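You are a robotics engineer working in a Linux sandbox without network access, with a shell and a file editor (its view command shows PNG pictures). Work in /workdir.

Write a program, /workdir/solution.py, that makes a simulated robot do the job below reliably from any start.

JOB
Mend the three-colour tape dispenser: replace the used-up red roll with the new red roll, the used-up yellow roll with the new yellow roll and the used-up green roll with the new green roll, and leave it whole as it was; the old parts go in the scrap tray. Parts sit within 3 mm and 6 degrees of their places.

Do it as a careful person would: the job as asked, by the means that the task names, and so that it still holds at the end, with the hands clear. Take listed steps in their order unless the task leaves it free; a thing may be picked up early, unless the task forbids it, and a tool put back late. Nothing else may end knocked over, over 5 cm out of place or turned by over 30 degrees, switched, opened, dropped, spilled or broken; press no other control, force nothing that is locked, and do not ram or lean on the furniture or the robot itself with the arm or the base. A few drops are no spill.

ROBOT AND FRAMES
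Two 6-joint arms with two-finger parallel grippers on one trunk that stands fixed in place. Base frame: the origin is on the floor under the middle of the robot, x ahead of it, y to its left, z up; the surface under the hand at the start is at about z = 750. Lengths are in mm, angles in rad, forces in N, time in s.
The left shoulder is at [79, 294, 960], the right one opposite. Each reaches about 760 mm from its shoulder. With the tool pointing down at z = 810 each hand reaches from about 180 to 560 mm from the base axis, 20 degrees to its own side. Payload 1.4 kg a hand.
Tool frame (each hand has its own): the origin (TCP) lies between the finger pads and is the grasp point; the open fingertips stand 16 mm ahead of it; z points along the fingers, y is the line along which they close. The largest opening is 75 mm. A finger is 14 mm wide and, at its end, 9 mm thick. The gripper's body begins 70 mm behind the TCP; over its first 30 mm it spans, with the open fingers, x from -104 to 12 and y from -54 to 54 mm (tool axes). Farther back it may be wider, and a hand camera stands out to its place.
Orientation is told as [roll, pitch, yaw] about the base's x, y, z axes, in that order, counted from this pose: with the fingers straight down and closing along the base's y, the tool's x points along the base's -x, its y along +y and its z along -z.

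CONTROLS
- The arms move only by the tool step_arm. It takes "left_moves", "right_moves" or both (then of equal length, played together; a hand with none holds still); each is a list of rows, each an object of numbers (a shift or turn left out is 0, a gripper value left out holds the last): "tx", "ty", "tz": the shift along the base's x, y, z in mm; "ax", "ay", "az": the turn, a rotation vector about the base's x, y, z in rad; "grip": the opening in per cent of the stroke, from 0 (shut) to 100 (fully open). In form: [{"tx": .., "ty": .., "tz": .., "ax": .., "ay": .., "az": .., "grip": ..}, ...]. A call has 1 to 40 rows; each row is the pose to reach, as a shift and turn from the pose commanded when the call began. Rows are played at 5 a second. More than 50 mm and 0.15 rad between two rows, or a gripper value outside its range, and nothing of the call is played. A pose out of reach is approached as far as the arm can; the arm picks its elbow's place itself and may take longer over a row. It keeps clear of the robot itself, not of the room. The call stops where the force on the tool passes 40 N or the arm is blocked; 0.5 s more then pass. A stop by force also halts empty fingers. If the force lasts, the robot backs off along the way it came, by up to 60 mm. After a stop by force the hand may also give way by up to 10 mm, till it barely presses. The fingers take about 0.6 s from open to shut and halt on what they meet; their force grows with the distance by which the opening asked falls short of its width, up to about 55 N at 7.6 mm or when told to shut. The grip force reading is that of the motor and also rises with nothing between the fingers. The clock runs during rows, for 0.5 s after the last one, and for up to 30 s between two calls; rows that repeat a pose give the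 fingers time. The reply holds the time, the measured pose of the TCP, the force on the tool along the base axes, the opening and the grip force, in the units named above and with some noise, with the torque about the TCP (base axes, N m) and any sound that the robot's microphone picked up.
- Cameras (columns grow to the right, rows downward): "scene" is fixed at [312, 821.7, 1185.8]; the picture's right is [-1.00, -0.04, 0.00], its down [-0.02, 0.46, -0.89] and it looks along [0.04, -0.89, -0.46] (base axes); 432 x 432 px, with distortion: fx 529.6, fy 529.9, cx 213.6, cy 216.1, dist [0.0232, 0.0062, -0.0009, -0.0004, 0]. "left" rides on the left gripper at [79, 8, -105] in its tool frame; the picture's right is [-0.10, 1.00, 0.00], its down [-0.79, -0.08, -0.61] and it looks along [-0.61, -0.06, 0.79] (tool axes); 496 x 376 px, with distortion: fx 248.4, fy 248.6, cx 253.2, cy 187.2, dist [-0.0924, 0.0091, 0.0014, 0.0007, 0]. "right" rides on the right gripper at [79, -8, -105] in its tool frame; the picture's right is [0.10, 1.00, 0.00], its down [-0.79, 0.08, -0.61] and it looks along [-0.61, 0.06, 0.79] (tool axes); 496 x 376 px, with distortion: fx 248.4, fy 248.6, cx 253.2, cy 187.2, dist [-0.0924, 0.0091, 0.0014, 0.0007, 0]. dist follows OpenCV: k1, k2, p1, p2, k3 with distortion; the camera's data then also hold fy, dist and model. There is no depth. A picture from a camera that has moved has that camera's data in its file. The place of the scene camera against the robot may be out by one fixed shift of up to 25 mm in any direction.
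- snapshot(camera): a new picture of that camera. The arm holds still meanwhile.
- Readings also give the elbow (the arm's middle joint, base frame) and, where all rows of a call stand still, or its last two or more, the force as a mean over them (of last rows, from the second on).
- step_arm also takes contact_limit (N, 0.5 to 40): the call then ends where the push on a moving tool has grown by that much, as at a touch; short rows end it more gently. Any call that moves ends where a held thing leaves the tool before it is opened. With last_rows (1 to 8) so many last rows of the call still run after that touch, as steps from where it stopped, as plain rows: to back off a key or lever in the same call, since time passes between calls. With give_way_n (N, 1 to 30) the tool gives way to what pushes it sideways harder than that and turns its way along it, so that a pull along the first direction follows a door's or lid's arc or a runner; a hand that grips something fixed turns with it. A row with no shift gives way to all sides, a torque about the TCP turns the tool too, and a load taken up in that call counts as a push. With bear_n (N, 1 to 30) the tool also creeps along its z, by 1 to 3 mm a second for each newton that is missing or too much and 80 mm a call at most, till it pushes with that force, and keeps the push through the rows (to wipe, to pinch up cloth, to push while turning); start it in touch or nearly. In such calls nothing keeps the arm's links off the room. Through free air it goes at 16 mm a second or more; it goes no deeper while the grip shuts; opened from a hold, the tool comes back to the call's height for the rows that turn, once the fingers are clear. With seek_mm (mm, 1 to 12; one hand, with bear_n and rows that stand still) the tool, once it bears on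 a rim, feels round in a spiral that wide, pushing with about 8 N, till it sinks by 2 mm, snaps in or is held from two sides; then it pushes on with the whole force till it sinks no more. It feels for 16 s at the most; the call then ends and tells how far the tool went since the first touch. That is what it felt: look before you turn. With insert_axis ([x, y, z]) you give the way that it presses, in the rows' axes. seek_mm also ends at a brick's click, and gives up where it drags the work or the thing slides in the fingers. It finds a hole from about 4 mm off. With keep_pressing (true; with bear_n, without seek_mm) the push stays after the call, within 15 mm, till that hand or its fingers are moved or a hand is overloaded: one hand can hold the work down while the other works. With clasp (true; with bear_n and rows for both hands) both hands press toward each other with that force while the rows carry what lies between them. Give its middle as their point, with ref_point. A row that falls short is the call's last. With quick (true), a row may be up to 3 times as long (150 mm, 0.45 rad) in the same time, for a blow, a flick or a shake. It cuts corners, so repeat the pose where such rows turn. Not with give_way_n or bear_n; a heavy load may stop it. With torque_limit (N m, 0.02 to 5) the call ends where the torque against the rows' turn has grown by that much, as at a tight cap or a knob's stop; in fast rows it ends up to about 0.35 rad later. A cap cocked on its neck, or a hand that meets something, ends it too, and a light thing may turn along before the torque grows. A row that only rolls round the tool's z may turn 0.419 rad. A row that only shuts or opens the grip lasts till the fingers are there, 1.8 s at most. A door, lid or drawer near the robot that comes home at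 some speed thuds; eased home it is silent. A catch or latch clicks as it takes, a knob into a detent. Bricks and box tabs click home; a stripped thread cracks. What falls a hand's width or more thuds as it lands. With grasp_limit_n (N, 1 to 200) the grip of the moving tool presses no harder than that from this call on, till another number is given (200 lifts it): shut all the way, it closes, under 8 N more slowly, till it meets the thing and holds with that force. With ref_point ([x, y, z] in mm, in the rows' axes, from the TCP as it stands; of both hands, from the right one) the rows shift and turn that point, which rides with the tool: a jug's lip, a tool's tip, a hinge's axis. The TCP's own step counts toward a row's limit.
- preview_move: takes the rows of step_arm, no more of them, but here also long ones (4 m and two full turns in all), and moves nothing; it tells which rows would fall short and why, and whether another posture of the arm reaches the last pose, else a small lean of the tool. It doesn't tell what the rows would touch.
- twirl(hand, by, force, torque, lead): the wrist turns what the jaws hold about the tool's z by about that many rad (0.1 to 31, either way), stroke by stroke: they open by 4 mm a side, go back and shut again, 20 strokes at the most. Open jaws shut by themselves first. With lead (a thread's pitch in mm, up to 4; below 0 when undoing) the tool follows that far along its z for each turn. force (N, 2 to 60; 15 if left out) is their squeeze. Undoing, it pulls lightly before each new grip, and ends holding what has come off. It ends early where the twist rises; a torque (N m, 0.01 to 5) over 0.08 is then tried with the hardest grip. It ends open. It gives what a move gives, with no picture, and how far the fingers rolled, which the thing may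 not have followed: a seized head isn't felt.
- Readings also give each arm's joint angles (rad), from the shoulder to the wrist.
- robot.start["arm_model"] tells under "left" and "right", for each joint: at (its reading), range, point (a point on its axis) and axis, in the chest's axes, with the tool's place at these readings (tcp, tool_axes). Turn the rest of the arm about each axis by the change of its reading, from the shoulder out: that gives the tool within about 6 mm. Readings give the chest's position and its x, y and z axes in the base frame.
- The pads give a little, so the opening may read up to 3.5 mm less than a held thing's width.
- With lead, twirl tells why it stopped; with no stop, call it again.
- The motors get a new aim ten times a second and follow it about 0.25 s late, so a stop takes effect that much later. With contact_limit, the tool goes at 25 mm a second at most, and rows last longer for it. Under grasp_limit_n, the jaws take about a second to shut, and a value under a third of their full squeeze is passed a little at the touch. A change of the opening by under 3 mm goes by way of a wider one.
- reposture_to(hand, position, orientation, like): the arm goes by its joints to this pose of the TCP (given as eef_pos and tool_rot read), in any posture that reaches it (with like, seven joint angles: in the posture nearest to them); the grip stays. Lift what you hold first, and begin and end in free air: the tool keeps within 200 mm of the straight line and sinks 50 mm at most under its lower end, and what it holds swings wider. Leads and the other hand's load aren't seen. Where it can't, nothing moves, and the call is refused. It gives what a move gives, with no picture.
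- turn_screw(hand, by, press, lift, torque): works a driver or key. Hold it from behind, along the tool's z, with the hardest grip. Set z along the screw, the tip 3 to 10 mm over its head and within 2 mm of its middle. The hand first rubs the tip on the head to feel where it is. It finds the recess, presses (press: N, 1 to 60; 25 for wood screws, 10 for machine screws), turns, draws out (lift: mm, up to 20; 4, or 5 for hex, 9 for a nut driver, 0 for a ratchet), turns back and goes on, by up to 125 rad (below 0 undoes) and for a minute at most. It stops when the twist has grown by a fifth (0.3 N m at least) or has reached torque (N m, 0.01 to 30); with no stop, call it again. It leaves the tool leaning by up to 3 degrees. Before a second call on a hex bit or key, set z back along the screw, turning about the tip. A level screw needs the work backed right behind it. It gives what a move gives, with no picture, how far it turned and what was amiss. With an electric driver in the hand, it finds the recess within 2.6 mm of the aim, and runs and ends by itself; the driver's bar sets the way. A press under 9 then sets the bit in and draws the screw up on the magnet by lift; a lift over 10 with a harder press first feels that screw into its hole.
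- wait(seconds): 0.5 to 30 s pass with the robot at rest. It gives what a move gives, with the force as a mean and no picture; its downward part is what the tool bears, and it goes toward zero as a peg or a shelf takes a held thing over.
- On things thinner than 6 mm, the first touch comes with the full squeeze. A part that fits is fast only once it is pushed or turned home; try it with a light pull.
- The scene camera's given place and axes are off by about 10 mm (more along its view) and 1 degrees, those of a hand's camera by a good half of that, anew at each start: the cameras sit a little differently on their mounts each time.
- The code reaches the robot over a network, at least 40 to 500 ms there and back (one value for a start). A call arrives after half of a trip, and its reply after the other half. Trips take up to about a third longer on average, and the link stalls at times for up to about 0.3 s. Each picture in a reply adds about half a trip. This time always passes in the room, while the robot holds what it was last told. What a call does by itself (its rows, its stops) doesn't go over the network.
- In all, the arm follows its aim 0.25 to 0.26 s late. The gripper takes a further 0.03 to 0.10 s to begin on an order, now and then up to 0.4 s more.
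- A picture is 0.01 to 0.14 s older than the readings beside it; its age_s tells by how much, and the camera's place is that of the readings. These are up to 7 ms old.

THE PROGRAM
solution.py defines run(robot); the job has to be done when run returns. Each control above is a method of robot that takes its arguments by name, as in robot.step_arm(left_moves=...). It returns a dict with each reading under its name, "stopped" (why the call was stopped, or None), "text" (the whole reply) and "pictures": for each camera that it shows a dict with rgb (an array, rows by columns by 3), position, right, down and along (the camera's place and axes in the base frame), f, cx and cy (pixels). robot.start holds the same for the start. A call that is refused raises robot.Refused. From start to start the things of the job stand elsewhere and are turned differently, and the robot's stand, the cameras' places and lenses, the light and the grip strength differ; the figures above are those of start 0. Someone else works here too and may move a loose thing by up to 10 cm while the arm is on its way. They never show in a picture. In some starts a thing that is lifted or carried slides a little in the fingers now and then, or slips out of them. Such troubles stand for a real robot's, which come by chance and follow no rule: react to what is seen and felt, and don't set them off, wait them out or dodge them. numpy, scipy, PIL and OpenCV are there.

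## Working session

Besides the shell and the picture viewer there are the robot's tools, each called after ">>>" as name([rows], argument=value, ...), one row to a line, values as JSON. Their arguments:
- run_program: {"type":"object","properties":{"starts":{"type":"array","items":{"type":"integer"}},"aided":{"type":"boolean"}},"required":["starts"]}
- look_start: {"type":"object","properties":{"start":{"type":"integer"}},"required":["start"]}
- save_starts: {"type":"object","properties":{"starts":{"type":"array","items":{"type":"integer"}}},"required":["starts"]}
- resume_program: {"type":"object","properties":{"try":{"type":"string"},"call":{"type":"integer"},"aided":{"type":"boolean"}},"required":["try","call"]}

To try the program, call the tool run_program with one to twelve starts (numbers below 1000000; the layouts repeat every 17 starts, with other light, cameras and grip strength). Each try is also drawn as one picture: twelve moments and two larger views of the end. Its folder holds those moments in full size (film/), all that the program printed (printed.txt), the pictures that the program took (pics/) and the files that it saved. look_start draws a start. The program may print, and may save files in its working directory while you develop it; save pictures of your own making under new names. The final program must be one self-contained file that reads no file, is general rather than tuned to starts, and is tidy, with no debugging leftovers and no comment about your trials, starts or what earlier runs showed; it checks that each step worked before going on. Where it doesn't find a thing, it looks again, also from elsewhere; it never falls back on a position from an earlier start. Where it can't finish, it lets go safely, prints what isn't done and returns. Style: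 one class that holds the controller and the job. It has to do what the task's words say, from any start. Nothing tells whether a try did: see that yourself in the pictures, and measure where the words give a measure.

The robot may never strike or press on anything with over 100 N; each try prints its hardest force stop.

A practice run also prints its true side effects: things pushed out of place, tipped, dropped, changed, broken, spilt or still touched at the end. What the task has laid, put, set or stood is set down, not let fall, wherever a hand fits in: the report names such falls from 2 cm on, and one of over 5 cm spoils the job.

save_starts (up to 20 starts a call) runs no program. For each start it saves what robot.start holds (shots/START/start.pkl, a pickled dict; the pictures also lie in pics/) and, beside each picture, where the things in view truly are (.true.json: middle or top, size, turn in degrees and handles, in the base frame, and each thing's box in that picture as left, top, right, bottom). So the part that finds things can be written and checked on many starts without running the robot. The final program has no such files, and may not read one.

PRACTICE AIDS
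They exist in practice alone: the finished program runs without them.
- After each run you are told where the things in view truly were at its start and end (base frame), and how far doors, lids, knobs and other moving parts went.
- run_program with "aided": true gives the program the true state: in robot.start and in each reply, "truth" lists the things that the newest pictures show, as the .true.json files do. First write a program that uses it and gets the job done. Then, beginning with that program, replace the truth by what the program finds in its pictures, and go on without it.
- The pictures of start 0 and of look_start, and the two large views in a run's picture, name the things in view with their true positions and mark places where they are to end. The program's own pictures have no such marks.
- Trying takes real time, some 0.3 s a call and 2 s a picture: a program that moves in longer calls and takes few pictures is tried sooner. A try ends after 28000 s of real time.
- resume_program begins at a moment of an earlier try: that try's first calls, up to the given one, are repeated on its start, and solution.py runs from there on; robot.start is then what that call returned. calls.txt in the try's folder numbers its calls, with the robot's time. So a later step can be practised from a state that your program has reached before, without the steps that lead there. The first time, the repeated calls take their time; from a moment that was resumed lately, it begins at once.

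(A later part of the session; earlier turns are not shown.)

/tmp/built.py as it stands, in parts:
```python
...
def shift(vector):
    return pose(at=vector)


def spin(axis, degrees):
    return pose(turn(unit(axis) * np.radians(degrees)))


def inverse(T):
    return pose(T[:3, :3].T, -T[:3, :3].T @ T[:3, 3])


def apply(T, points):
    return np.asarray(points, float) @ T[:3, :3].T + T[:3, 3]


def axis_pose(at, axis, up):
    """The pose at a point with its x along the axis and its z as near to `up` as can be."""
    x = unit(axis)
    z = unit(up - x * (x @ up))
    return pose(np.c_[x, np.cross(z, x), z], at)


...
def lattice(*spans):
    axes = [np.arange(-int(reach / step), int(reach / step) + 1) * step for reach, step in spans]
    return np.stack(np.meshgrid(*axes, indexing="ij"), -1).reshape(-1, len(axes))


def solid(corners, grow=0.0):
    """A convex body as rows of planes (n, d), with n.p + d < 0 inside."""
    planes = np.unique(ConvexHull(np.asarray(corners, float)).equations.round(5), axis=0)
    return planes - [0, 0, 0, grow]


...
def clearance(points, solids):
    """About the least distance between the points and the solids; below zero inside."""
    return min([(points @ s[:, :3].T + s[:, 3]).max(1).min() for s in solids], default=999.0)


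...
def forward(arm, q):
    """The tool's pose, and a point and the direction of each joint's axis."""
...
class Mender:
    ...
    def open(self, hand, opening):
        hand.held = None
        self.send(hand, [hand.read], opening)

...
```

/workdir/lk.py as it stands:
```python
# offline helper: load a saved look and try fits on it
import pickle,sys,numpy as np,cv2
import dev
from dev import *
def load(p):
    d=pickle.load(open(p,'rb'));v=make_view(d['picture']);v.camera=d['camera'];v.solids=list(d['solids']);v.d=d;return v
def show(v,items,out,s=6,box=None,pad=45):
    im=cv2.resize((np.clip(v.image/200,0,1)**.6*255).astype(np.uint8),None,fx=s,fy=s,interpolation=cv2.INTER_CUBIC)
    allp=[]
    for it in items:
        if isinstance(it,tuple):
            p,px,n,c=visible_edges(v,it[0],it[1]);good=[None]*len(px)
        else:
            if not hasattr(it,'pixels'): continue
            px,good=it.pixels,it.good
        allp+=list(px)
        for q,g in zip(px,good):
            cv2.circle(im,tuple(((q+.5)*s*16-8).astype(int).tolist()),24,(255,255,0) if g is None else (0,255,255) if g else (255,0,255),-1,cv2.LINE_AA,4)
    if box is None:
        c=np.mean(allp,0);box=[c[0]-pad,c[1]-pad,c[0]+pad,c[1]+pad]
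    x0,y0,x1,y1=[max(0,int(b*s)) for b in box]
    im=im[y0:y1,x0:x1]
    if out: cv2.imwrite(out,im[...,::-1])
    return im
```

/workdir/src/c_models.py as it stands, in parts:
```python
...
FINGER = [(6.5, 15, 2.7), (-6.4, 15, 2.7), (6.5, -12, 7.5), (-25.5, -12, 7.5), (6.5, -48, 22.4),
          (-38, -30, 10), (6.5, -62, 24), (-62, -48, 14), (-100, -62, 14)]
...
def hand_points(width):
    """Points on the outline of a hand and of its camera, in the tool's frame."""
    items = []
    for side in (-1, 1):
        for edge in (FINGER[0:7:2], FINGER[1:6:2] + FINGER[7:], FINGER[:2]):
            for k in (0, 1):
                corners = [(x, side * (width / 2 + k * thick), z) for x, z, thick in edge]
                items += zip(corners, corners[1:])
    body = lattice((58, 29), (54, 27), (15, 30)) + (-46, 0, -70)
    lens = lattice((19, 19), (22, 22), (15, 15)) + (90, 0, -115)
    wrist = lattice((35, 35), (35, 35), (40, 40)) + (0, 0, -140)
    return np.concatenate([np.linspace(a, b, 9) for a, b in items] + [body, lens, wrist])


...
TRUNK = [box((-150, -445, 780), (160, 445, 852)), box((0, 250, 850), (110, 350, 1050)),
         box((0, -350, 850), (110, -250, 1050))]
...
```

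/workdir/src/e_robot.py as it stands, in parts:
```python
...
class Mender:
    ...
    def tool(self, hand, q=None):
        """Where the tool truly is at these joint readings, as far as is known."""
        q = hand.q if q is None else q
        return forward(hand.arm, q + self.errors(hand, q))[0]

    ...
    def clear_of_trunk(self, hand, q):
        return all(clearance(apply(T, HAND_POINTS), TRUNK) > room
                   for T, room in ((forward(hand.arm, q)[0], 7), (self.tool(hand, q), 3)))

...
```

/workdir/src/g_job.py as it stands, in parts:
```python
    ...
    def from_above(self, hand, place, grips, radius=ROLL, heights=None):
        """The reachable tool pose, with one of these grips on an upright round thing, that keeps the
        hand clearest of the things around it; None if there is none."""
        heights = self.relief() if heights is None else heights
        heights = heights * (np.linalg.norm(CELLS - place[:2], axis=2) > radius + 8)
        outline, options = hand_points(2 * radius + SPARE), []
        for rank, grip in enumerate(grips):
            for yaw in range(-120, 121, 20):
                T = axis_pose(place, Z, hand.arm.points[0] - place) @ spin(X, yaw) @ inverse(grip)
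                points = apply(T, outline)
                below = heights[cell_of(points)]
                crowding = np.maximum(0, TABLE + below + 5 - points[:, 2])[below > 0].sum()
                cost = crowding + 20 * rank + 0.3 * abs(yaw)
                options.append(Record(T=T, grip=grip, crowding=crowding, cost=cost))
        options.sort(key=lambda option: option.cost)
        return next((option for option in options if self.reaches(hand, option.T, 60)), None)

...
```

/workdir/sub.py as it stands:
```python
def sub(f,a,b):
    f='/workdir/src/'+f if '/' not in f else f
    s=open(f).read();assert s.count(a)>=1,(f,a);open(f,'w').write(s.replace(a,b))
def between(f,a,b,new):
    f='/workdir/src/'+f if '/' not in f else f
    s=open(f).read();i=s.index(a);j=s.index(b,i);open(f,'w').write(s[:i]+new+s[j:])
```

```bash
cd /workdir && python3 - <<'EOF'
from sub import *
sub('c_models.py','''        for edge in (FINGER[0:7:2], FINGER[1:6:2] + FINGER[7:], FINGER[:2]):''','''        for edge in (FINGER[0:7:2], FINGER[1:6:2] + FINGER[7:], FINGER[:2], [FINGER[3], (-100, -58, 27)]):''')
sub('e_robot.py','for T, room in ((forward(hand.arm, q)[0], 7), (self.tool(hand, q), 3)))','for T, room in ((forward(hand.arm, q)[0], 13), (self.tool(hand, q), 3)))')
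sub('g_job.py','cost = crowding + 20 * rank + 0.3 * abs(yaw)','cost = crowding + 20 * rank + 0.3 * abs(yaw) + 5 * max(0, 25 - clearance(points, TRUNK))')
EOF
cat t_plan.py; cat mock.py
```

```text
from mock import *
import json
def truth(s):
    T={}
    for f in glob.glob(f'/workdir/shots/{s}/pics/*.true.json'):
        for t in json.load(open(f))['things']: T[t['name']]=t
    return T
for s in range(17):
    m=Mender(Mock(s));T=truth(s);c=lambda n:np.array(T[n]['centre'])
    m.dispenser=axis_pose(c('used-up yellow roll'),c('used-up red roll')-c('used-up green roll'),Z);m.bare+=1
    m.tray=shift((*c('scrap tray')[:2],750))@spin(Z,T['scrap tray']['yaw']+90);m.rolls={k:c(k+' roll') for k in COLOURS}
    o=f'{s:2} '
    for k in COLOURS:
        try: side,g=m.at_bay(k,SIDE_GRIPS);o+=f" bay {np.degrees(turn_of(side)[0]):3.0f}/{[g is x for x in SIDE_GRIPS].index(True)}"
        except Trouble: o+=' BAY!!!'
        for h in m.hands:
            p=m.from_above(h,m.rolls[k],TOP_GRIPS);o+=f" {h.name[0]}"+(f"{[p.grip is x for x in TOP_GRIPS].index(True)}:{p.crowding:<3.0f}" if p else '--   ')
        o+=' |'
    m.left.holds=TOP_GRIPS[0]
    for k in range(3):
        p=apply(m.tray,m.scrap_spot())+Z*13.5;ps=[m.from_above(m.left,p,[shift(g[:3,0]*-15)@g],CORE) for g in COLLAR_GRIPS];m.scrap.append(p);o+=' '+'/'.join(f'{p.crowding:.0f}' if p else '--' for p in ps)
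    for k in COLOURS:
        if not m.workable(m.rolls[k]):
            p=m.from_above(m.right,m.rolls[k],TOP_GRIPS)
            try: o+=f' {m.free_spot(k,p.grip)[:2].astype(int)}'
            except Exception as e: o+=' NOSPOT'
    print(o)
# kinematic stand-in: no physics, pictures are those of the start
import dev,pickle,sys,os
from dev import *
class Mock:
    class Refused(Exception): pass
    def __init__(s,n):
        s.start=pickle.load(open(f'/workdir/shots/{n}/start.pkl','rb'));s.now={k:v for k,v in s.start.items() if k!='pictures'};s.m=Mender(s)
        s.T={h.name:h.read for h in s.m.hands};s.q={h.name:h.q for h in s.m.hands};s.rows=0
    def step_arm(s,left_moves=None,right_moves=None,**k):
        for h,rows in zip(s.m.hands,(left_moves,right_moves)):
            if not rows: continue
            T0=P=s.T[h.name];assert len(rows)<=40
            for r in rows:
                T=pose(turn([r['ax'],r['ay'],r['az']])@T0[:3,:3],T0[:3,3]+[r['tx'],r['ty'],r['tz']]);d,a=apart(T,P);assert d<50 and a<.15,(d,a);P=T
                s.q[h.name],m=solve(h.arm,T,s.q[h.name]);s.rows+=1
                if m<0: print('short',h.name,m,T[:3,3])
                if 'grip' in r: s.now[h.name+'_gripper_width']=r['grip']*.75
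            s.T[h.name]=T;q=np.zeros(7);q[h.arm.used]=s.q[h.name]
            s.now.update({h.name+'_eef_pos':T[:3,3],h.name+'_tool_rot':Rotation.from_matrix(T[:3,:3]@DOWN).as_euler('xyz'),h.name+'_joint angles':q})
        return dict(s.now,stopped=None,text='')
    def snapshot(s,camera):
        p=dict(s.start['pictures'][camera])
        if camera!='scene':
            C=s.T[camera]@[h for h in s.m.hands if h.name==camera][0].mount;p.update(position=C[:3,3],right=C[:3,0],down=C[:3,1],along=C[:3,2])
        return dict(pictures={camera:p},text='')
if __name__=='__main__':
    os.makedirs('/tmp/mock',exist_ok=True);os.chdir('/tmp/mock');run(Mock(sys.argv[1]));print(open('log.txt').read()[-2500:])
```

>>> run_program(starts=[12], aided=true)

```text
start 12: the program ran to its end; ended at 376 s after 220 calls; force stops 0; side effects: none; picture: runs/015_start12/film.png
truly, at the start (base frame, mm): three-colour tape dispenser middle [297.0, 49.0, 778.0], turned -130.0 degrees; ribbed spindle middle [349.0, 76.0, 795.0], turned -135.0 degrees; ribbed spindle middle [314.0, 35.0, 795.0], turned -135.0 degrees; ribbed spindle middle [279.0, -7.0, 795.0], turned -135.0 degrees; red roll middle [232.0, -138.0, 759.0], turned -164.0 degrees; yellow roll middle [416.0, -126.0, 759.0], turned -4.0 degrees; green roll middle [324.0, -271.0, 763.0], turned -122.0 degrees; used-up red roll middle [349.0, 76.0, 795.0], turned 50.0 degrees; used-up yellow roll middle [314.0, 35.0, 795.0], turned 50.0 degrees; used-up green roll middle [279.0, -7.0, 795.0], turned 50.0 degrees; scrap top [415.0, 280.0, 754.0], turned -116.0 degrees; supply tray middle [307.0, -263.0, 756.0], turned -91.0 degrees; scrap tray middle [415.0, 280.0, 762.0], turned -116.0 degrees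; clear tape roll middle [551.0, -172.0, 756.0], turned -90.0 degrees; empty tape core middle [572.0, -17.0, 787.0], turned 100.0 degrees; tape spindle middle [572.0, -13.0, 787.0], turned 90.0 degrees
truly, at the end (base frame, mm): three-colour tape dispenser middle [297.0, 49.0, 778.0], turned -130.0 degrees; ribbed spindle middle [349.0, 76.0, 795.0], turned -40.0 degrees; ribbed spindle middle [422.0, -20.0, 774.0], turned 56.0 degrees; ribbed spindle middle [279.0, -7.0, 795.0], turned -137.0 degrees; red roll middle [348.0, 75.0, 795.0], turned 140.0 degrees; yellow roll middle [422.0, -20.0, 759.0], turned -61.0 degrees; green roll middle [324.0, -271.0, 763.0], turned -122.0 degrees; used-up red roll middle [459.0, 259.0, 763.0], turned 86.0 degrees; used-up yellow roll middle [369.0, 301.0, 763.0], turned 92.0 degrees; used-up green roll middle [279.0, -7.0, 795.0], turned 51.0 degrees; scrap top [415.0, 280.0, 754.0], turned -116.0 degrees; tape spindle middle [572.0, -13.0, 787.0], turned 90.0 degrees; empty tape core middle [572.0, -17.0, 787.0], turned 100.0 degrees; tape dispenser middle [562.0, -13.0, 776.0], turned -90.0 degrees; supply tray middle [307.0, -263.0, 756.0], turned -91.0 degrees; tape end middle [527.0, -171.0, 756.0], slid to 0.0 (shut 0.0, open 90.0)
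truly, parts that move: front right aerial turns from 0 (shut) to -75 (open) degrees: -16.2 at the start, -16.2 to -16.2 on the way, -16.2 at the end; right aerial turns from 0 (shut) to -75 (open) degrees: -5.1 at the start, -5.1 to -5.1 on the way, -5.1 at the end; tape end slides from 0 (shut) to 90 (open) mm: 0 at the start, 0 to 0 on the way, 0 at the end
```

```bash
cd /workdir && ./L 15 6
```

```text
[24 t55] == stage red
[24 t55] == pick right new red roll
[26 t90]   measure v26 0.92/184 [ 234.6 -133.9  757.8] ax[  0  -1 100] off [-2.9  3.2 -1.5] 0.4deg
[30 t97]   shut right on new red roll w 53.7 f 14.6
[33 t103]   held new red roll 0.99/163 [-2.5 -0.1 13. ] ax[-63   1 -78] was [-0.1 -0.  11.4] ax[-63   0 -77] w 53.7
[33 t103] == put_down right
[38 t110]   settle right 3 calls err [-0.1 -0.7 -1.6] 0.2deg True
[40 t113] == take_out red
[42 t115]   measure v42 0.90/109 [348.2  80.  793.4] ax[64 77 -1] off [ 0.5  0.5 -0.3] 0.6deg
[46 t121]   shut right on used-up red roll w 33.3 f 12.0
[48 t123]   held used-up red roll 0.90/73 [-3.8 -0.1  9.6] ax[-91   1  41] was [-1.6 -0.   8.9] ax[-92   0  39] w 33.3
[48 t123] == hand_over right
[50 t127]   held used-up red roll 0.99/81 [-3.9 -0.1  9.7] ax[-91   0  41] was [-3.8 -0.1  9.6] ax[-91   0  41] w 33.3
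[52 t131]   measure v52 0.78/77 [400.1  49.4 912.9] ax[30 75 59] off [ 0.8 -1.6  1.9] 1.7deg
[54 t134]   measure v54 0.75/72 [399.6  50.1 913.2] ax[33 74 59] off [-0.5  0.8  0.2] 1.5deg
[60 t141]   settle left 3 calls err [ 1.8  1.4 -1.1] 0.7deg True
[61 t143]   shut left on used-up red roll w 34.0 f 10.0
[65 t150]   held used-up red roll 0.77/101 [ 1.9  0.1 23.1] ax[-25  -1 -97] was [-1.1 -0.  10.6] ax[-29   0 -96] w 33.4
[65 t150] == scrap_core red
[67 t155]   held used-up red roll 0.81/108 [ 3.2  0.  21.6] ax[-32   0 -95] was [ 1.9  0.1 23.1] ax[-25   0 -97] w 33.4
[67 t155]   measure v67 1.00/50 [412.  286.9 743.7] ax[-91  41   2] off [-1.6 -0.9 -6.6] 1.1deg
[67 t155] == put_down left
[70 t160] !! step_arm None ['heard: pop']
[72 t162]   settle left 3 calls err [-3.6  0.4 -2.9] 0.9deg False
[74 t165] == draw_spindle red
[74 t165] == pick left used-up red roll spindle 15.0
[76 t166]   measure v76 0.75/94 [453.1 266.7 762.5] ax[  0   0 100] off [-4.5  0.5 -1. ] 0.2deg
[82 t174]   settle left 3 calls err [-0.9 -0.8 -1.3] 0.2deg True
[83 t176]   shut left on spindle w 28.7 f 14.7
[85 t178]   held spindle 0.66/35 [ 2.9  0.2 24. ] ax[-22  -2 -97] was [ 2.8 -0.  20.6] ax[-29   0 -96] w 28.7
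[85 t178] == thread red
[87 t182]   held spindle 1.00/53 [ 3.3  0.2 23.8] ax[-20  -2 -98] was [ 2.9  0.2 24. ] ax[-22   0 -97] w 28.7
[87 t182]   measure v87 0.92/179 [440.1 -14.6 758.4] ax[  0   0 100] off [ 0.1  1.4 -1.1] 0.3deg
[89 t185]   held spindle 0.72/38 [ 2.7  0.2 24.4] ax[-21  -2 -98] was [ 3.3  0.2 23.8] ax[-20   0 -98] w 28.7
[89 t185]   measure v89 0.84/119 [439.5 -16.2 758.9] ax[  1   1 100] off [-0.6 -1.6  0.5] 0.6deg
[91 t188]   settle left 1 calls err [-0.2 -0.2 -0.2] 0.2deg True
[94 t191]   settle left 1 calls err [-0.3 -0.4  0.7] 0.1deg True
[96 t193] == lift_roll red
[96 t193] == pick left new red roll new red roll
[98 t195]   measure v98 0.77/117 [437.5 -15.2 758.8] ax[  0   0 100] off [-2.   1.  -0.1] 0.1deg
[104 t203]   settle left 3 calls err [ 0.1  0.2 -1. ] 0.2deg True
[105 t205]   shut left on new red roll w 52.5 f 14.5
[107 t206]   held new red roll 0.66/97 [ 0.3 -0.  10.8] ax[-26   1 -97] was [-0.4 -0.  12. ] ax[-29   0 -96] w 52.5
[107 t206] == hand_over left
[109 t212]   settle left 1 calls err [-1.8  0.3 -1.9] 0.6deg True
[110 t212]   held new red roll 0.60/90 [ 0.4 -0.1 10.6] ax[-26   1 -97] was [ 0.3 -0.  10.8] ax[-26   0 -97] w 52.5
[112 t217]   measure v112 0.99/129 [396.4  46.8 899.1] ax[32 76 56] off [-1.4 -2.7 -4.2] 2.1deg
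[114 t220]   measure v114 1.00/131 [396.1  47.3 899.6] ax[33 76 57] off [-0.3  0.5  0.4] 0.6deg
[118 t226]   settle right 1 calls err [ 0.3  0.3 -0.4] 0.1deg True
[119 t228]   shut right on new red roll w 52.5 f 14.8
[123 t234]   held new red roll 0.97/112 [-3.7 -0.2 10.5] ax[-92   1  39] was [-1.6  0.   8.7] ax[-92   0  39] w 52.5
[123 t234] == seat red
[125 t239]   held new red roll 0.89/100 [-3.6 -0.1 10.3] ax[-92   1  39] was [-3.7 -0.2 10.5] ax[-92   0  39] w 52.5
[127 t241]   held new red roll 0.86/96 [-3.3 -0.1  9.8] ax[-92   1  39] was [-3.6 -0.1 10.3] ax[-92   0  39] w 52.5
[132 t246]   settle right 4 calls err [-0.4  0.2 -1.1] 0.4deg True
[136 t250]   settle right 1 calls err [-0.7 -0.7  0.1] 0.2deg True
[137 t250]   held new red roll 0.43/51 [-3.1 -0.1  9.9] ax[-92   1  40] was [-3.3 -0.1  9.8] ax[-92   0  39] w 52.5
[140 t254]   measure v140 0.58/81 [346.9  79.7 794.1] ax[63 78 -4] off [-0.7 -0.8 -1. ] 2.3deg
[140 t254] == stage yellow
[140 t254] == pick right new yellow roll
[142 t258]   measure v142 0.91/179 [ 416.6 -123.2  755.7] ax[  0   0 100] off [-1.6  1.4  6.8] 0.2deg
[146 t265]   shut right on new yellow roll w 53.1 f 14.7
[149 t270]   held new yellow roll 0.98/162 [-3.8 -0.1 12.6] ax[-53   0 -85] was [-1.6 -0.  12.2] ax[-53   0 -85] w 53.1
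[149 t270] == put_down right
[153 t278] == take_out yellow
[155 t280]   measure v155 0.83/101 [312.   37.8 795. ] ax[63 77 -2] off [-0.1 -0.4  0.5] 1.0deg
[159 t286]   settle right 1 calls err [-0.8  0.4 -0.2] 0.1deg True
[160 t288]   shut right on used-up yellow roll w 33.2 f 12.0
[162 t290]   held used-up yellow roll 0.83/67 [-4.6 -0.  10.4] ax[-91   1  41] was [-2.5 -0.   9.4] ax[-92   0  39] w 33.2
[162 t290] == hand_over right
[164 t294]   held used-up yellow roll 0.93/76 [-4.7 -0.1 10.5] ax[-91   0  41] was [-4.6 -0.  10.4] ax[-91   0  41] w 33.2
[166 t299]   measure v166 0.78/76 [400.4  48.1 910.9] ax[30 75 59] off [ 0.1 -2.7  0.6] 1.5deg
[168 t301]   measure v168 0.76/73 [399.5  49.3 911.7] ax[32 74 59] off [-0.8  1.3  0.8] 1.3deg
[174 t308]   settle left 3 calls err [ 1.5  0.7 -1.5] 0.7deg True
[175 t311]   shut left on used-up yellow roll w 33.9 f 9.8
[179 t318]   held used-up yellow roll 0.77/105 [ 3.9  0.  21.3] ax[-30  -1 -96] was [ 0.2 -0.  11.1] ax[-30   0 -96] w 33.5
[179 t318] == scrap_core yellow
[181 t323]   held used-up yellow roll 0.75/100 [ 4.5  0.1 20.7] ax[-32  -2 -95] was [ 3.9  0.  21.3] ax[-30   0 -96] w 33.5
[181 t323]   measure v181 0.93/69 [407.8 283.9 747.4] ax[-91  42   2] off [-4.2 -2.9  3.7] 0.6deg
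[181 t323] == put_down left
[183 t327] !! step_arm None ['heard: pop']
[185 t330] == draw_spindle yellow
[185 t330] == pick left used-up yellow roll spindle 15.0
[187 t331]   measure v187 0.69/88 [363.1 305.8 762.8] ax[  0   0 100] off [ 0.6  0.8 -0.7] 0.2deg
[191 t338]   shut left on spindle w 28.8 f 14.8
[193 t340]   held spindle 0.49/27 [ 4.1 -0.6 17.8] ax[-30  -2 -95] was [ 2.5  0.  19.6] ax[-29   0 -96] w 28.8
[193 t340] == thread yellow
[195 t345]   held spindle 1.00/53 [ 3.3  0.5 23.3] ax[-20  -4 -98] was [ 2.5  0.  19.6] ax[-29   0 -96] w 28.8
[195 t345]   measure v195 0.96/187 [438.7 -16.3 757.8] ax[  1   1 100] off [-1.3 -0.3 -1.7] 0.5deg
[197 t348]   held spindle 0.83/44 [ 2.5  0.4 24.1] ax[-20  -4 -98] was [ 3.3  0.5 23.3] ax[-20   0 -98] w 28.8
[197 t348]   measure v197 0.93/132 [438.4 -17.  758. ] ax[  0   1 100] off [-0.4 -0.7  0.2] 0.3deg
[202 t354]   settle left 4 calls err [-1.9  1.3 -4.9] 0.5deg False
[207 t358]   settle left 3 calls err [ 0.4  0.4 -2.2] 0.2deg True
[209 t361] == lift_roll yellow
[209 t361] == pick left new yellow roll new yellow roll
[211 t362]   measure v211 0.79/121 [437.7 -16.6 757.4] ax[ -3  -1 100] off [-0.7  0.4 -0.6] 1.6deg
[216 t369]   settle left 2 calls err [ 0.8  0.3 -0.1] 0.2deg True
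[217 t371]   shut left on new yellow roll w 52.1 f 14.3
[219 t373]   held new yellow roll 0.62/93 [1.7 0.1 7.4] ax[-31   2 -95] was [-0.6  0.  10.5] ax[-29   0 -96] w 52.1
[219 t373] == hand_over left
[220 t376] !! step_arm stopped in row 7 (left hand): the held thing left the tool; the commanded pose is now the measured one ['stopped in row 7 (left hand): the held thing left the tool; the commanded pose is now the measured one']
[220 t376] TROUBLE in hand_over the left arm stopped: stopped in row 7 (left hand): the held thing left the tool; the commanded pose is now the measured one
[220 t376] END the left arm stopped: stopped in row 7 (left hand): the held thing left the tool; the commanded pose is now the measured one
[220 t376] cpu 86.942544505
```

View /workdir/runs/015_start12/film.png

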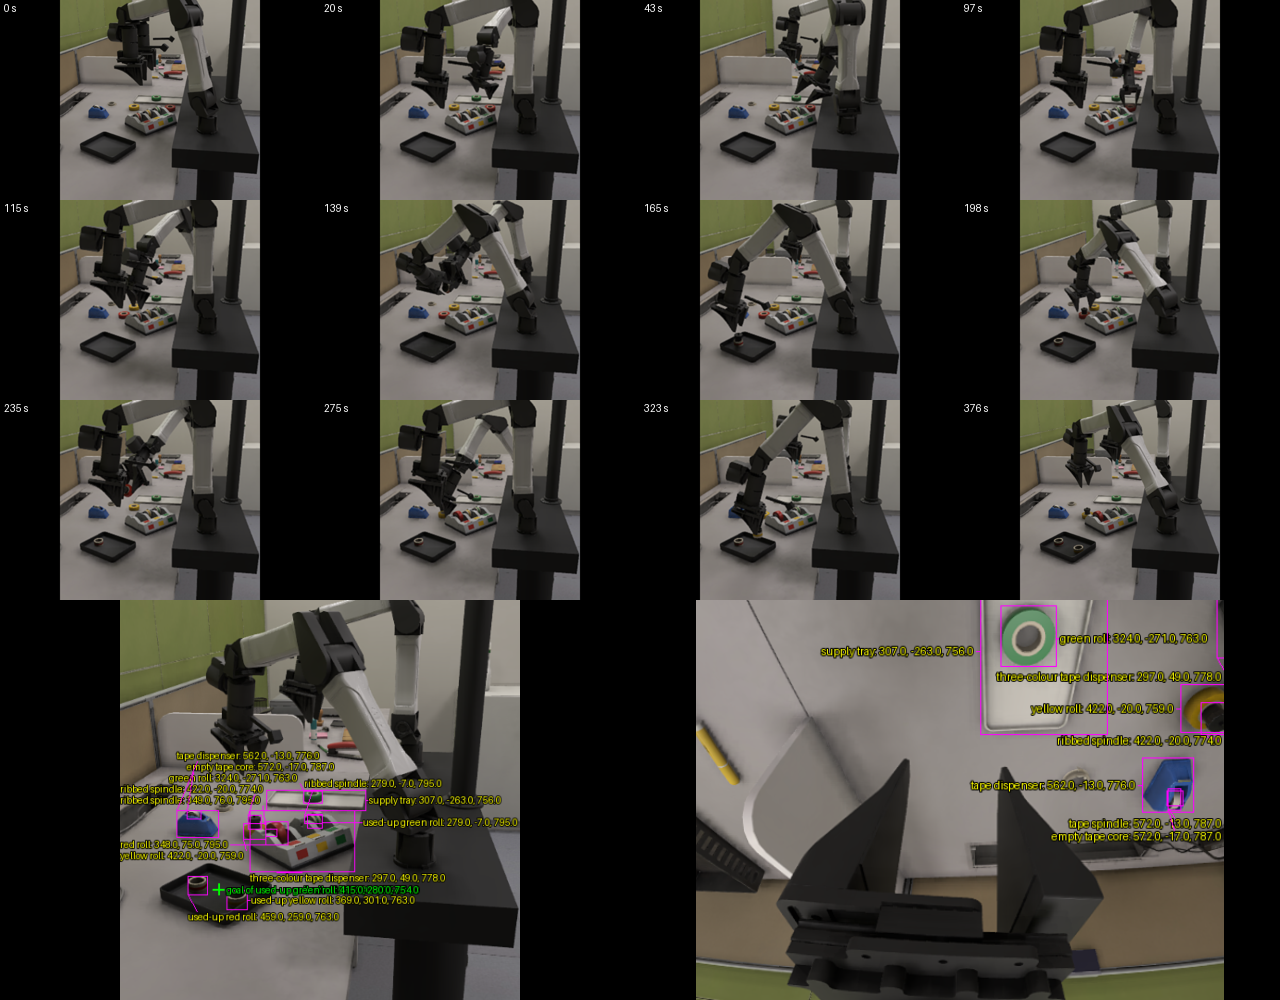

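```bash
cd /workdir && cat mont.py; d=runs/015_start12/dbg; python3 mont.py v/a.jpg 4 1.2 330,120,680,480 $d/054_l.jpg $d/065_l.jpg $d/067_l.jpg $d/076_l.jpg $d/085_l.jpg $d/087_l.jpg $d/089_l.jpg $d/098_l.jpg $d/107_l.jpg $d/110_l.jpg $d/114_r.jpg $d/123_r.jpg
```

```text
import sys
from PIL import Image, ImageDraw
def mont(files,out,cols=2,scale=1.0,crop=None,labels=None):
    ims=[Image.open(f).convert('RGB') if isinstance(f,str) else Image.fromarray(f) for f in files]
    if crop: ims=[i.crop(crop) for i in ims]
    ims=[i.resize((int(i.width*scale),int(i.height*scale)),Image.BICUBIC) for i in ims]
    w=max(i.width for i in ims);h=max(i.height for i in ims)
    W=Image.new('RGB',(w*cols,h*((len(ims)+cols-1)//cols)))
    for k,i in enumerate(ims):
        lab=labels[k] if labels else (files[k].split('/')[-1] if isinstance(files[k],str) else str(k))
        ImageDraw.Draw(i).text((3,3),lab,fill=(255,255,0))
        W.paste(i,((k%cols)*w,(k//cols)*h))
    W.save(out)
if __name__=='__main__':
    out,cols,scale=sys.argv[1],int(sys.argv[2]),float(sys.argv[3])
    fs=sys.argv[4:]; crop=None
    if ',' in fs[0]: crop=tuple(map(int,fs[0].split(','))); fs=fs[1:]
    mont(fs,out,cols,scale,crop)
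```

View /workdir/v/a.jpg

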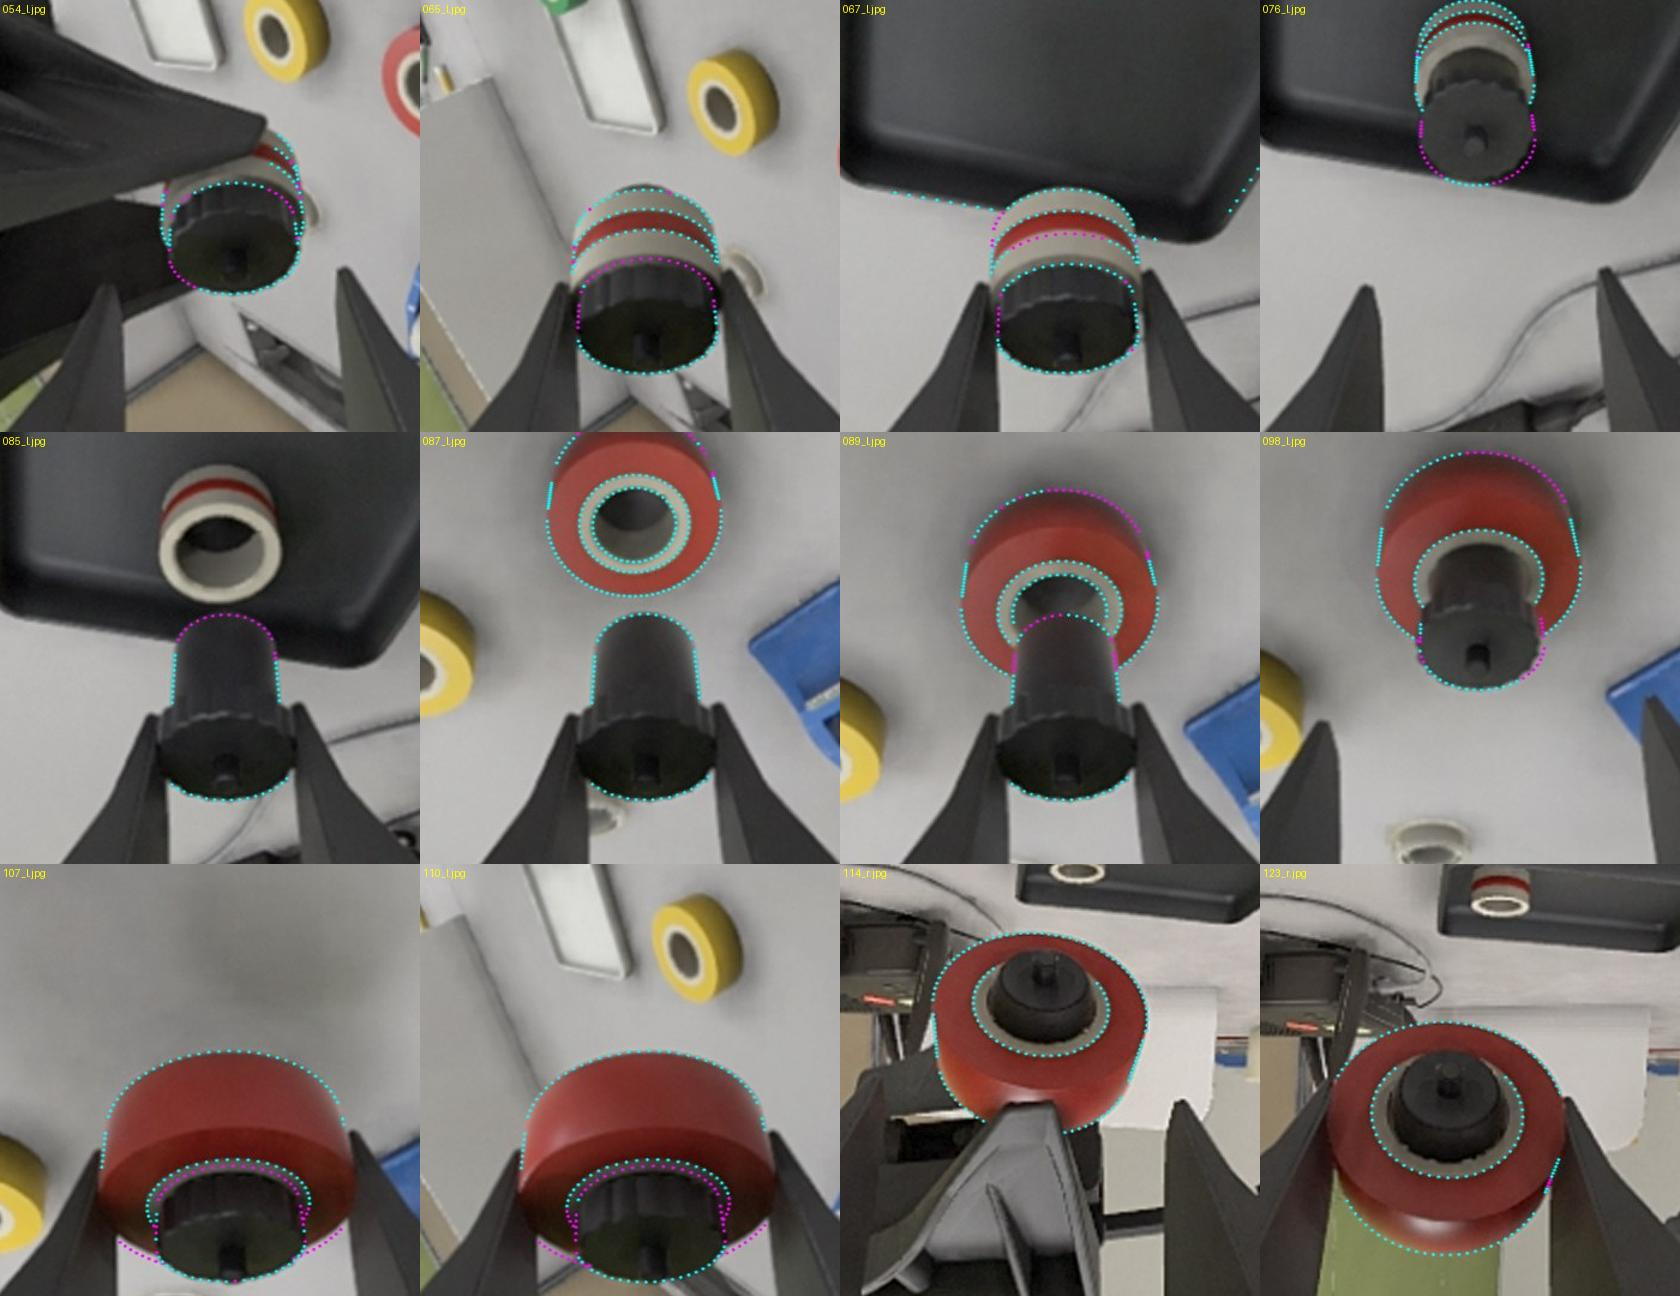

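```bash
cd /workdir && cat > C <<'EOF'
#!/usr/bin/env python3
# calls of a run: C run first last
import sys,glob,pickle,numpy as np
np.set_printoptions(precision=1,suppress=True,linewidth=200)
c=pickle.load(open(glob.glob(f'/workdir/runs/{int(sys.argv[1]):03d}_*/calls.pkl')[0],'rb'))
names=sys.argv[4:]
for i in range(int(sys.argv[2])-1,min(len(c),int(sys.argv[3]))):
    k,kw,r=c[i]
    if 't' not in r:
        print(i+1,k,[(t['name'],t['centre'],t.get('tilt')) for t in r.get('truth',[]) if any(n in t['name'] for n in names) and 'centre' in t]);continue
    mv=[(h,len(kw[h+'_moves']),np.array([kw[h+'_moves'][-1][a] for a in('tx','ty','tz')]),kw[h+'_moves'][0].get('grip')) for h in('left','right') if h+'_moves' in kw]
    print(i+1,f"t{r['t']:.0f}",*[f'{h[0]}{n} {d} g{g if g is None else round(g)}' for h,n,d,g in mv],'|',*[f"{h[0].upper()} {np.array(r[h+'_eef_pos'])} F{np.array(r[h+'_force']).round().astype(int)} w{r[h+'_gripper_width']}" for h in('left','right')],r['stopped'] or '')
EOF
chmod +x C; ./C 15 52 65 "up red"; ./C 15 112 121 "red roll"
```

```text
52 snapshot [('used-up red roll', [400.0, 48.0, 915.0], 127)]
53 t134 l4 [-10.8 -37.7 -22.7] gNone | L [411.   74.6 943.1] F[1 0 0] w49.2 R [399.1  42.1 918.7] F[0 1 1] w33.3 
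54 snapshot [('used-up red roll', [400.0, 47.0, 915.0], 127)]
55 t136 l2 [-5.1 -6.7 -8.6] gNone | L [405.4  68.4 932.8] F[-4  0 -1] w49.2 R [399.2  42.  918.9] F[ 0  1 -2] w33.3 
56 t138 l2 [ -2.8 -10.4  -5.5] gNone | L [404.2  59.5 926.9] F[4 0 1] w48.8 R [398.7  41.4 918. ] F[-1  0  0] w33.3 
57 t139 l2 [-3.9 -7.7 -4.1] gNone | L [403.8  54.9 922.9] F[3 2 0] w49.1 R [397.1  38.3 914.7] F[-1 -1  0] w33.3 
58 t140 l1 [-3.5 -3.1 -0.1] gNone | L [402.7  53.7 922.5] F[5 4 1] w48.7 R [396.8  37.8 913.8] F[-1 -2  0] w33.3 
59 t140 l1 [-2.4 -1.9  0.3] gNone | L [402.5  52.9 921.4] F[ 1  3 -1] w48.7 R [395.9  37.2 912.9] F[-2 -3  1] w33.3 
60 t141 l1 [-2.2 -1.1  1.4] gNone | L [402.2  53.1 921.7] F[ 4  1 -2] w48.7 R [395.8  37.1 912.7] F[-1 -2  1] w33.3 
61 t143 l1 [0. 0. 0.] g0 | L [399.4  51.2 921.2] F[2 2 0] w34.0 R [394.5  35.3 910.5] F[-1 -1  1] w33.3 
62 t144 r1 [0. 0. 0.] g65 | L [398.5  49.5 921.6] F[1 2 1] w33.4 R [395.3  35.7 910.6] F[ 0 -1  0] w49.3 
63 t146 r7 [-14.4 -38.4  56.1] gNone | L [391.4  42.7 925.9] F[-1  0  0] w33.4 R [384.7   4.  970.9] F[0 1 0] w49.3 
64 t150 r15 [ -58.5 -343.9    0.7] gNone | L [391.3  42.7 925.8] F[0 1 0] w33.4 R [ 326.3 -338.9  972.8] F[ 0  0 -1] w49.3 
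65 snapshot [('used-up red roll', [388.0, 29.0, 911.0], 126)]
112 snapshot [('red roll', [398.0, 44.0, 903.0], 55), ('used-up red roll', [459.0, 259.0, 763.0], 180)]
113 t220 r4 [  7.9  24.4 -40.6] gNone | L [399.2  50.9 912.2] F[0 0 0] w52.5 R [390.6  22.1 934.5] F[1 1 0] w69.2 
114 snapshot [('red roll', [398.0, 44.0, 903.0], 55), ('used-up red roll', [459.0, 259.0, 763.0], 180)]
115 t222 r2 [ 1.   7.1 -9.4] gNone | L [399.2  50.9 912.2] F[ 0  0 -1] w52.5 R [389.7  29.  924.7] F[ 0 -1  1] w69.2 
116 t224 r2 [ 3.   5.2 -9.5] gNone | L [399.2  50.9 912.2] F[-1  0  0] w52.5 R [393.8  34.5 916.4] F[1 0 1] w69.2 
117 t225 r2 [ 0.4  4.1 -7.7] gNone | L [399.2  50.9 912.2] F[-2 -1 -1] w52.5 R [393.6  37.2 906.6] F[-1 -1  1] w69.2 
118 t226 r1 [0.6 1.4 2.1] gNone | L [399.3  50.9 912.2] F[1 0 0] w52.5 R [394.5  38.9 908.3] F[-1  0  0] w69.2 
119 t228 r1 [0. 0. 0.] g0 | L [399.6  50.8 912.3] F[-2  0 -1] w52.5 R [395.2  39.3 908.4] F[0 1 1] w52.5 
120 t229 l1 [0. 0. 0.] g92 | L [398.7  51.  912.2] F[0 0 0] w68.4 R [394.9  39.2 908.1] F[ 0 -1  0] w52.5 
121 t232 l8 [20.  54.3 39.4] gNone | L [418.7 102.5 952.2] F[-4 -1  0] w68.4 R [394.8  39.2 908. ] F[ 0 -1 -1] w52.5 
```

```bash
cd /workdir && cat > t_hand.py <<'EOF'
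from lk import *
def finger_hull(width,kind):
    out=[]
    for side in(-1,1):
        parts={'3':(FINGER[:4],FINGER[2:6],FINGER[4:]),'hull':(FINGER,),'2':(FINGER[:6],FINGER[4:])}[kind]
        for part in parts: out.append(np.array([(x,side*(width/2+k*t),z) for x,z,t in part for k in(0,1)]))
    out.append(lattice((58,58),(58,58),(20,20))+(-46,0,-80))
    return out
from scipy.optimize import linprog
def gap(A,B):
    "signed distance proxy between hulls of point sets"
    PA,PB=solid(A),solid(B);P=np.r_[PA,PB]
    r=linprog([0,0,0,1],A_ub=np.c_[P[:,:3],-np.ones(len(P))],b_ub=-P[:,3],bounds=[(None,None)]*4);return 2*r.x[3],r.x[:3]
def clear(Rh,Lh,wR,wL,kind,g=0,quarter=-90,who='L'):
    "R holds at Rh, L at Lh; thing frame"
    TR=inverse(Rh);TL=spin(X,quarter)@inverse(Lh)
    if who=='L': TL=shift(X*g)@TL
    else: TR=shift(Z*g)@TR
    return min(((*gap(apply(TR,a),apply(TL,b)),i,j) for i,a in enumerate(finger_hull(wR,kind)) for j,b in enumerate(finger_hull(wL,kind))),key=lambda r:r[0])
if __name__=='__main__':
    Rh=axis_pose((-3.9,0,9.7),(-.91,0,.41),np.cross((-.91,0,.41),Y))
    for kind in('3','2','hull'):
        for g in(0,4,8,12,16):
            r=clear(Rh,TOP_GRIPS[0],33.4,49,kind,g);print(kind,g,round(r[0],1),r[1],r[2:])
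EOF
python3 t_hand.py
```

```text
3 0 4.7 [ 13.8 -14.3  31.7] (0, 0)
3 4 5.8 [ 14.3 -13.8  31.7] (0, 0)
3 8 6.9 [ 14.9 -13.2  31.7] (0, 0)
3 12 8.0 [ 15.5 -12.7  31.7] (0, 0)
3 16 9.1 [ 16.  -12.1  31.7] (0, 0)
2 0 4.7 [ 13.7 -14.3  31.4] (0, 0)
2 4 5.8 [ 14.2 -13.8  31.3] (0, 0)
2 8 6.9 [ 14.8 -13.2  31.2] (0, 0)
2 12 8.1 [ 15.3 -12.7  31.1] (0, 0)
2 16 9.2 [ 15.9 -12.1  31.1] (0, 0)
hull 0 -3.0 [ 18.6 -18.2  28.2] (0, 0)
hull 4 -1.3 [ 19.7 -17.3  28.6] (0, 0)
hull 8 0.4 [ 20.9 -16.5  28.9] (0, 0)
hull 12 2.2 [ 22.  -15.6  29.3] (0, 0)
hull 16 3.9 [ 23.2 -14.8  29.7] (0, 0)
```

```bash
cd /workdir && d=runs/015_start12; python3 mont.py v/a.jpg 2 0.8 $d/dbg/054_l.jpg $d/dbg/112_r.jpg $d/dbg/114_r.jpg $d/dbg/219_l.jpg
```

```text
(no output)
```

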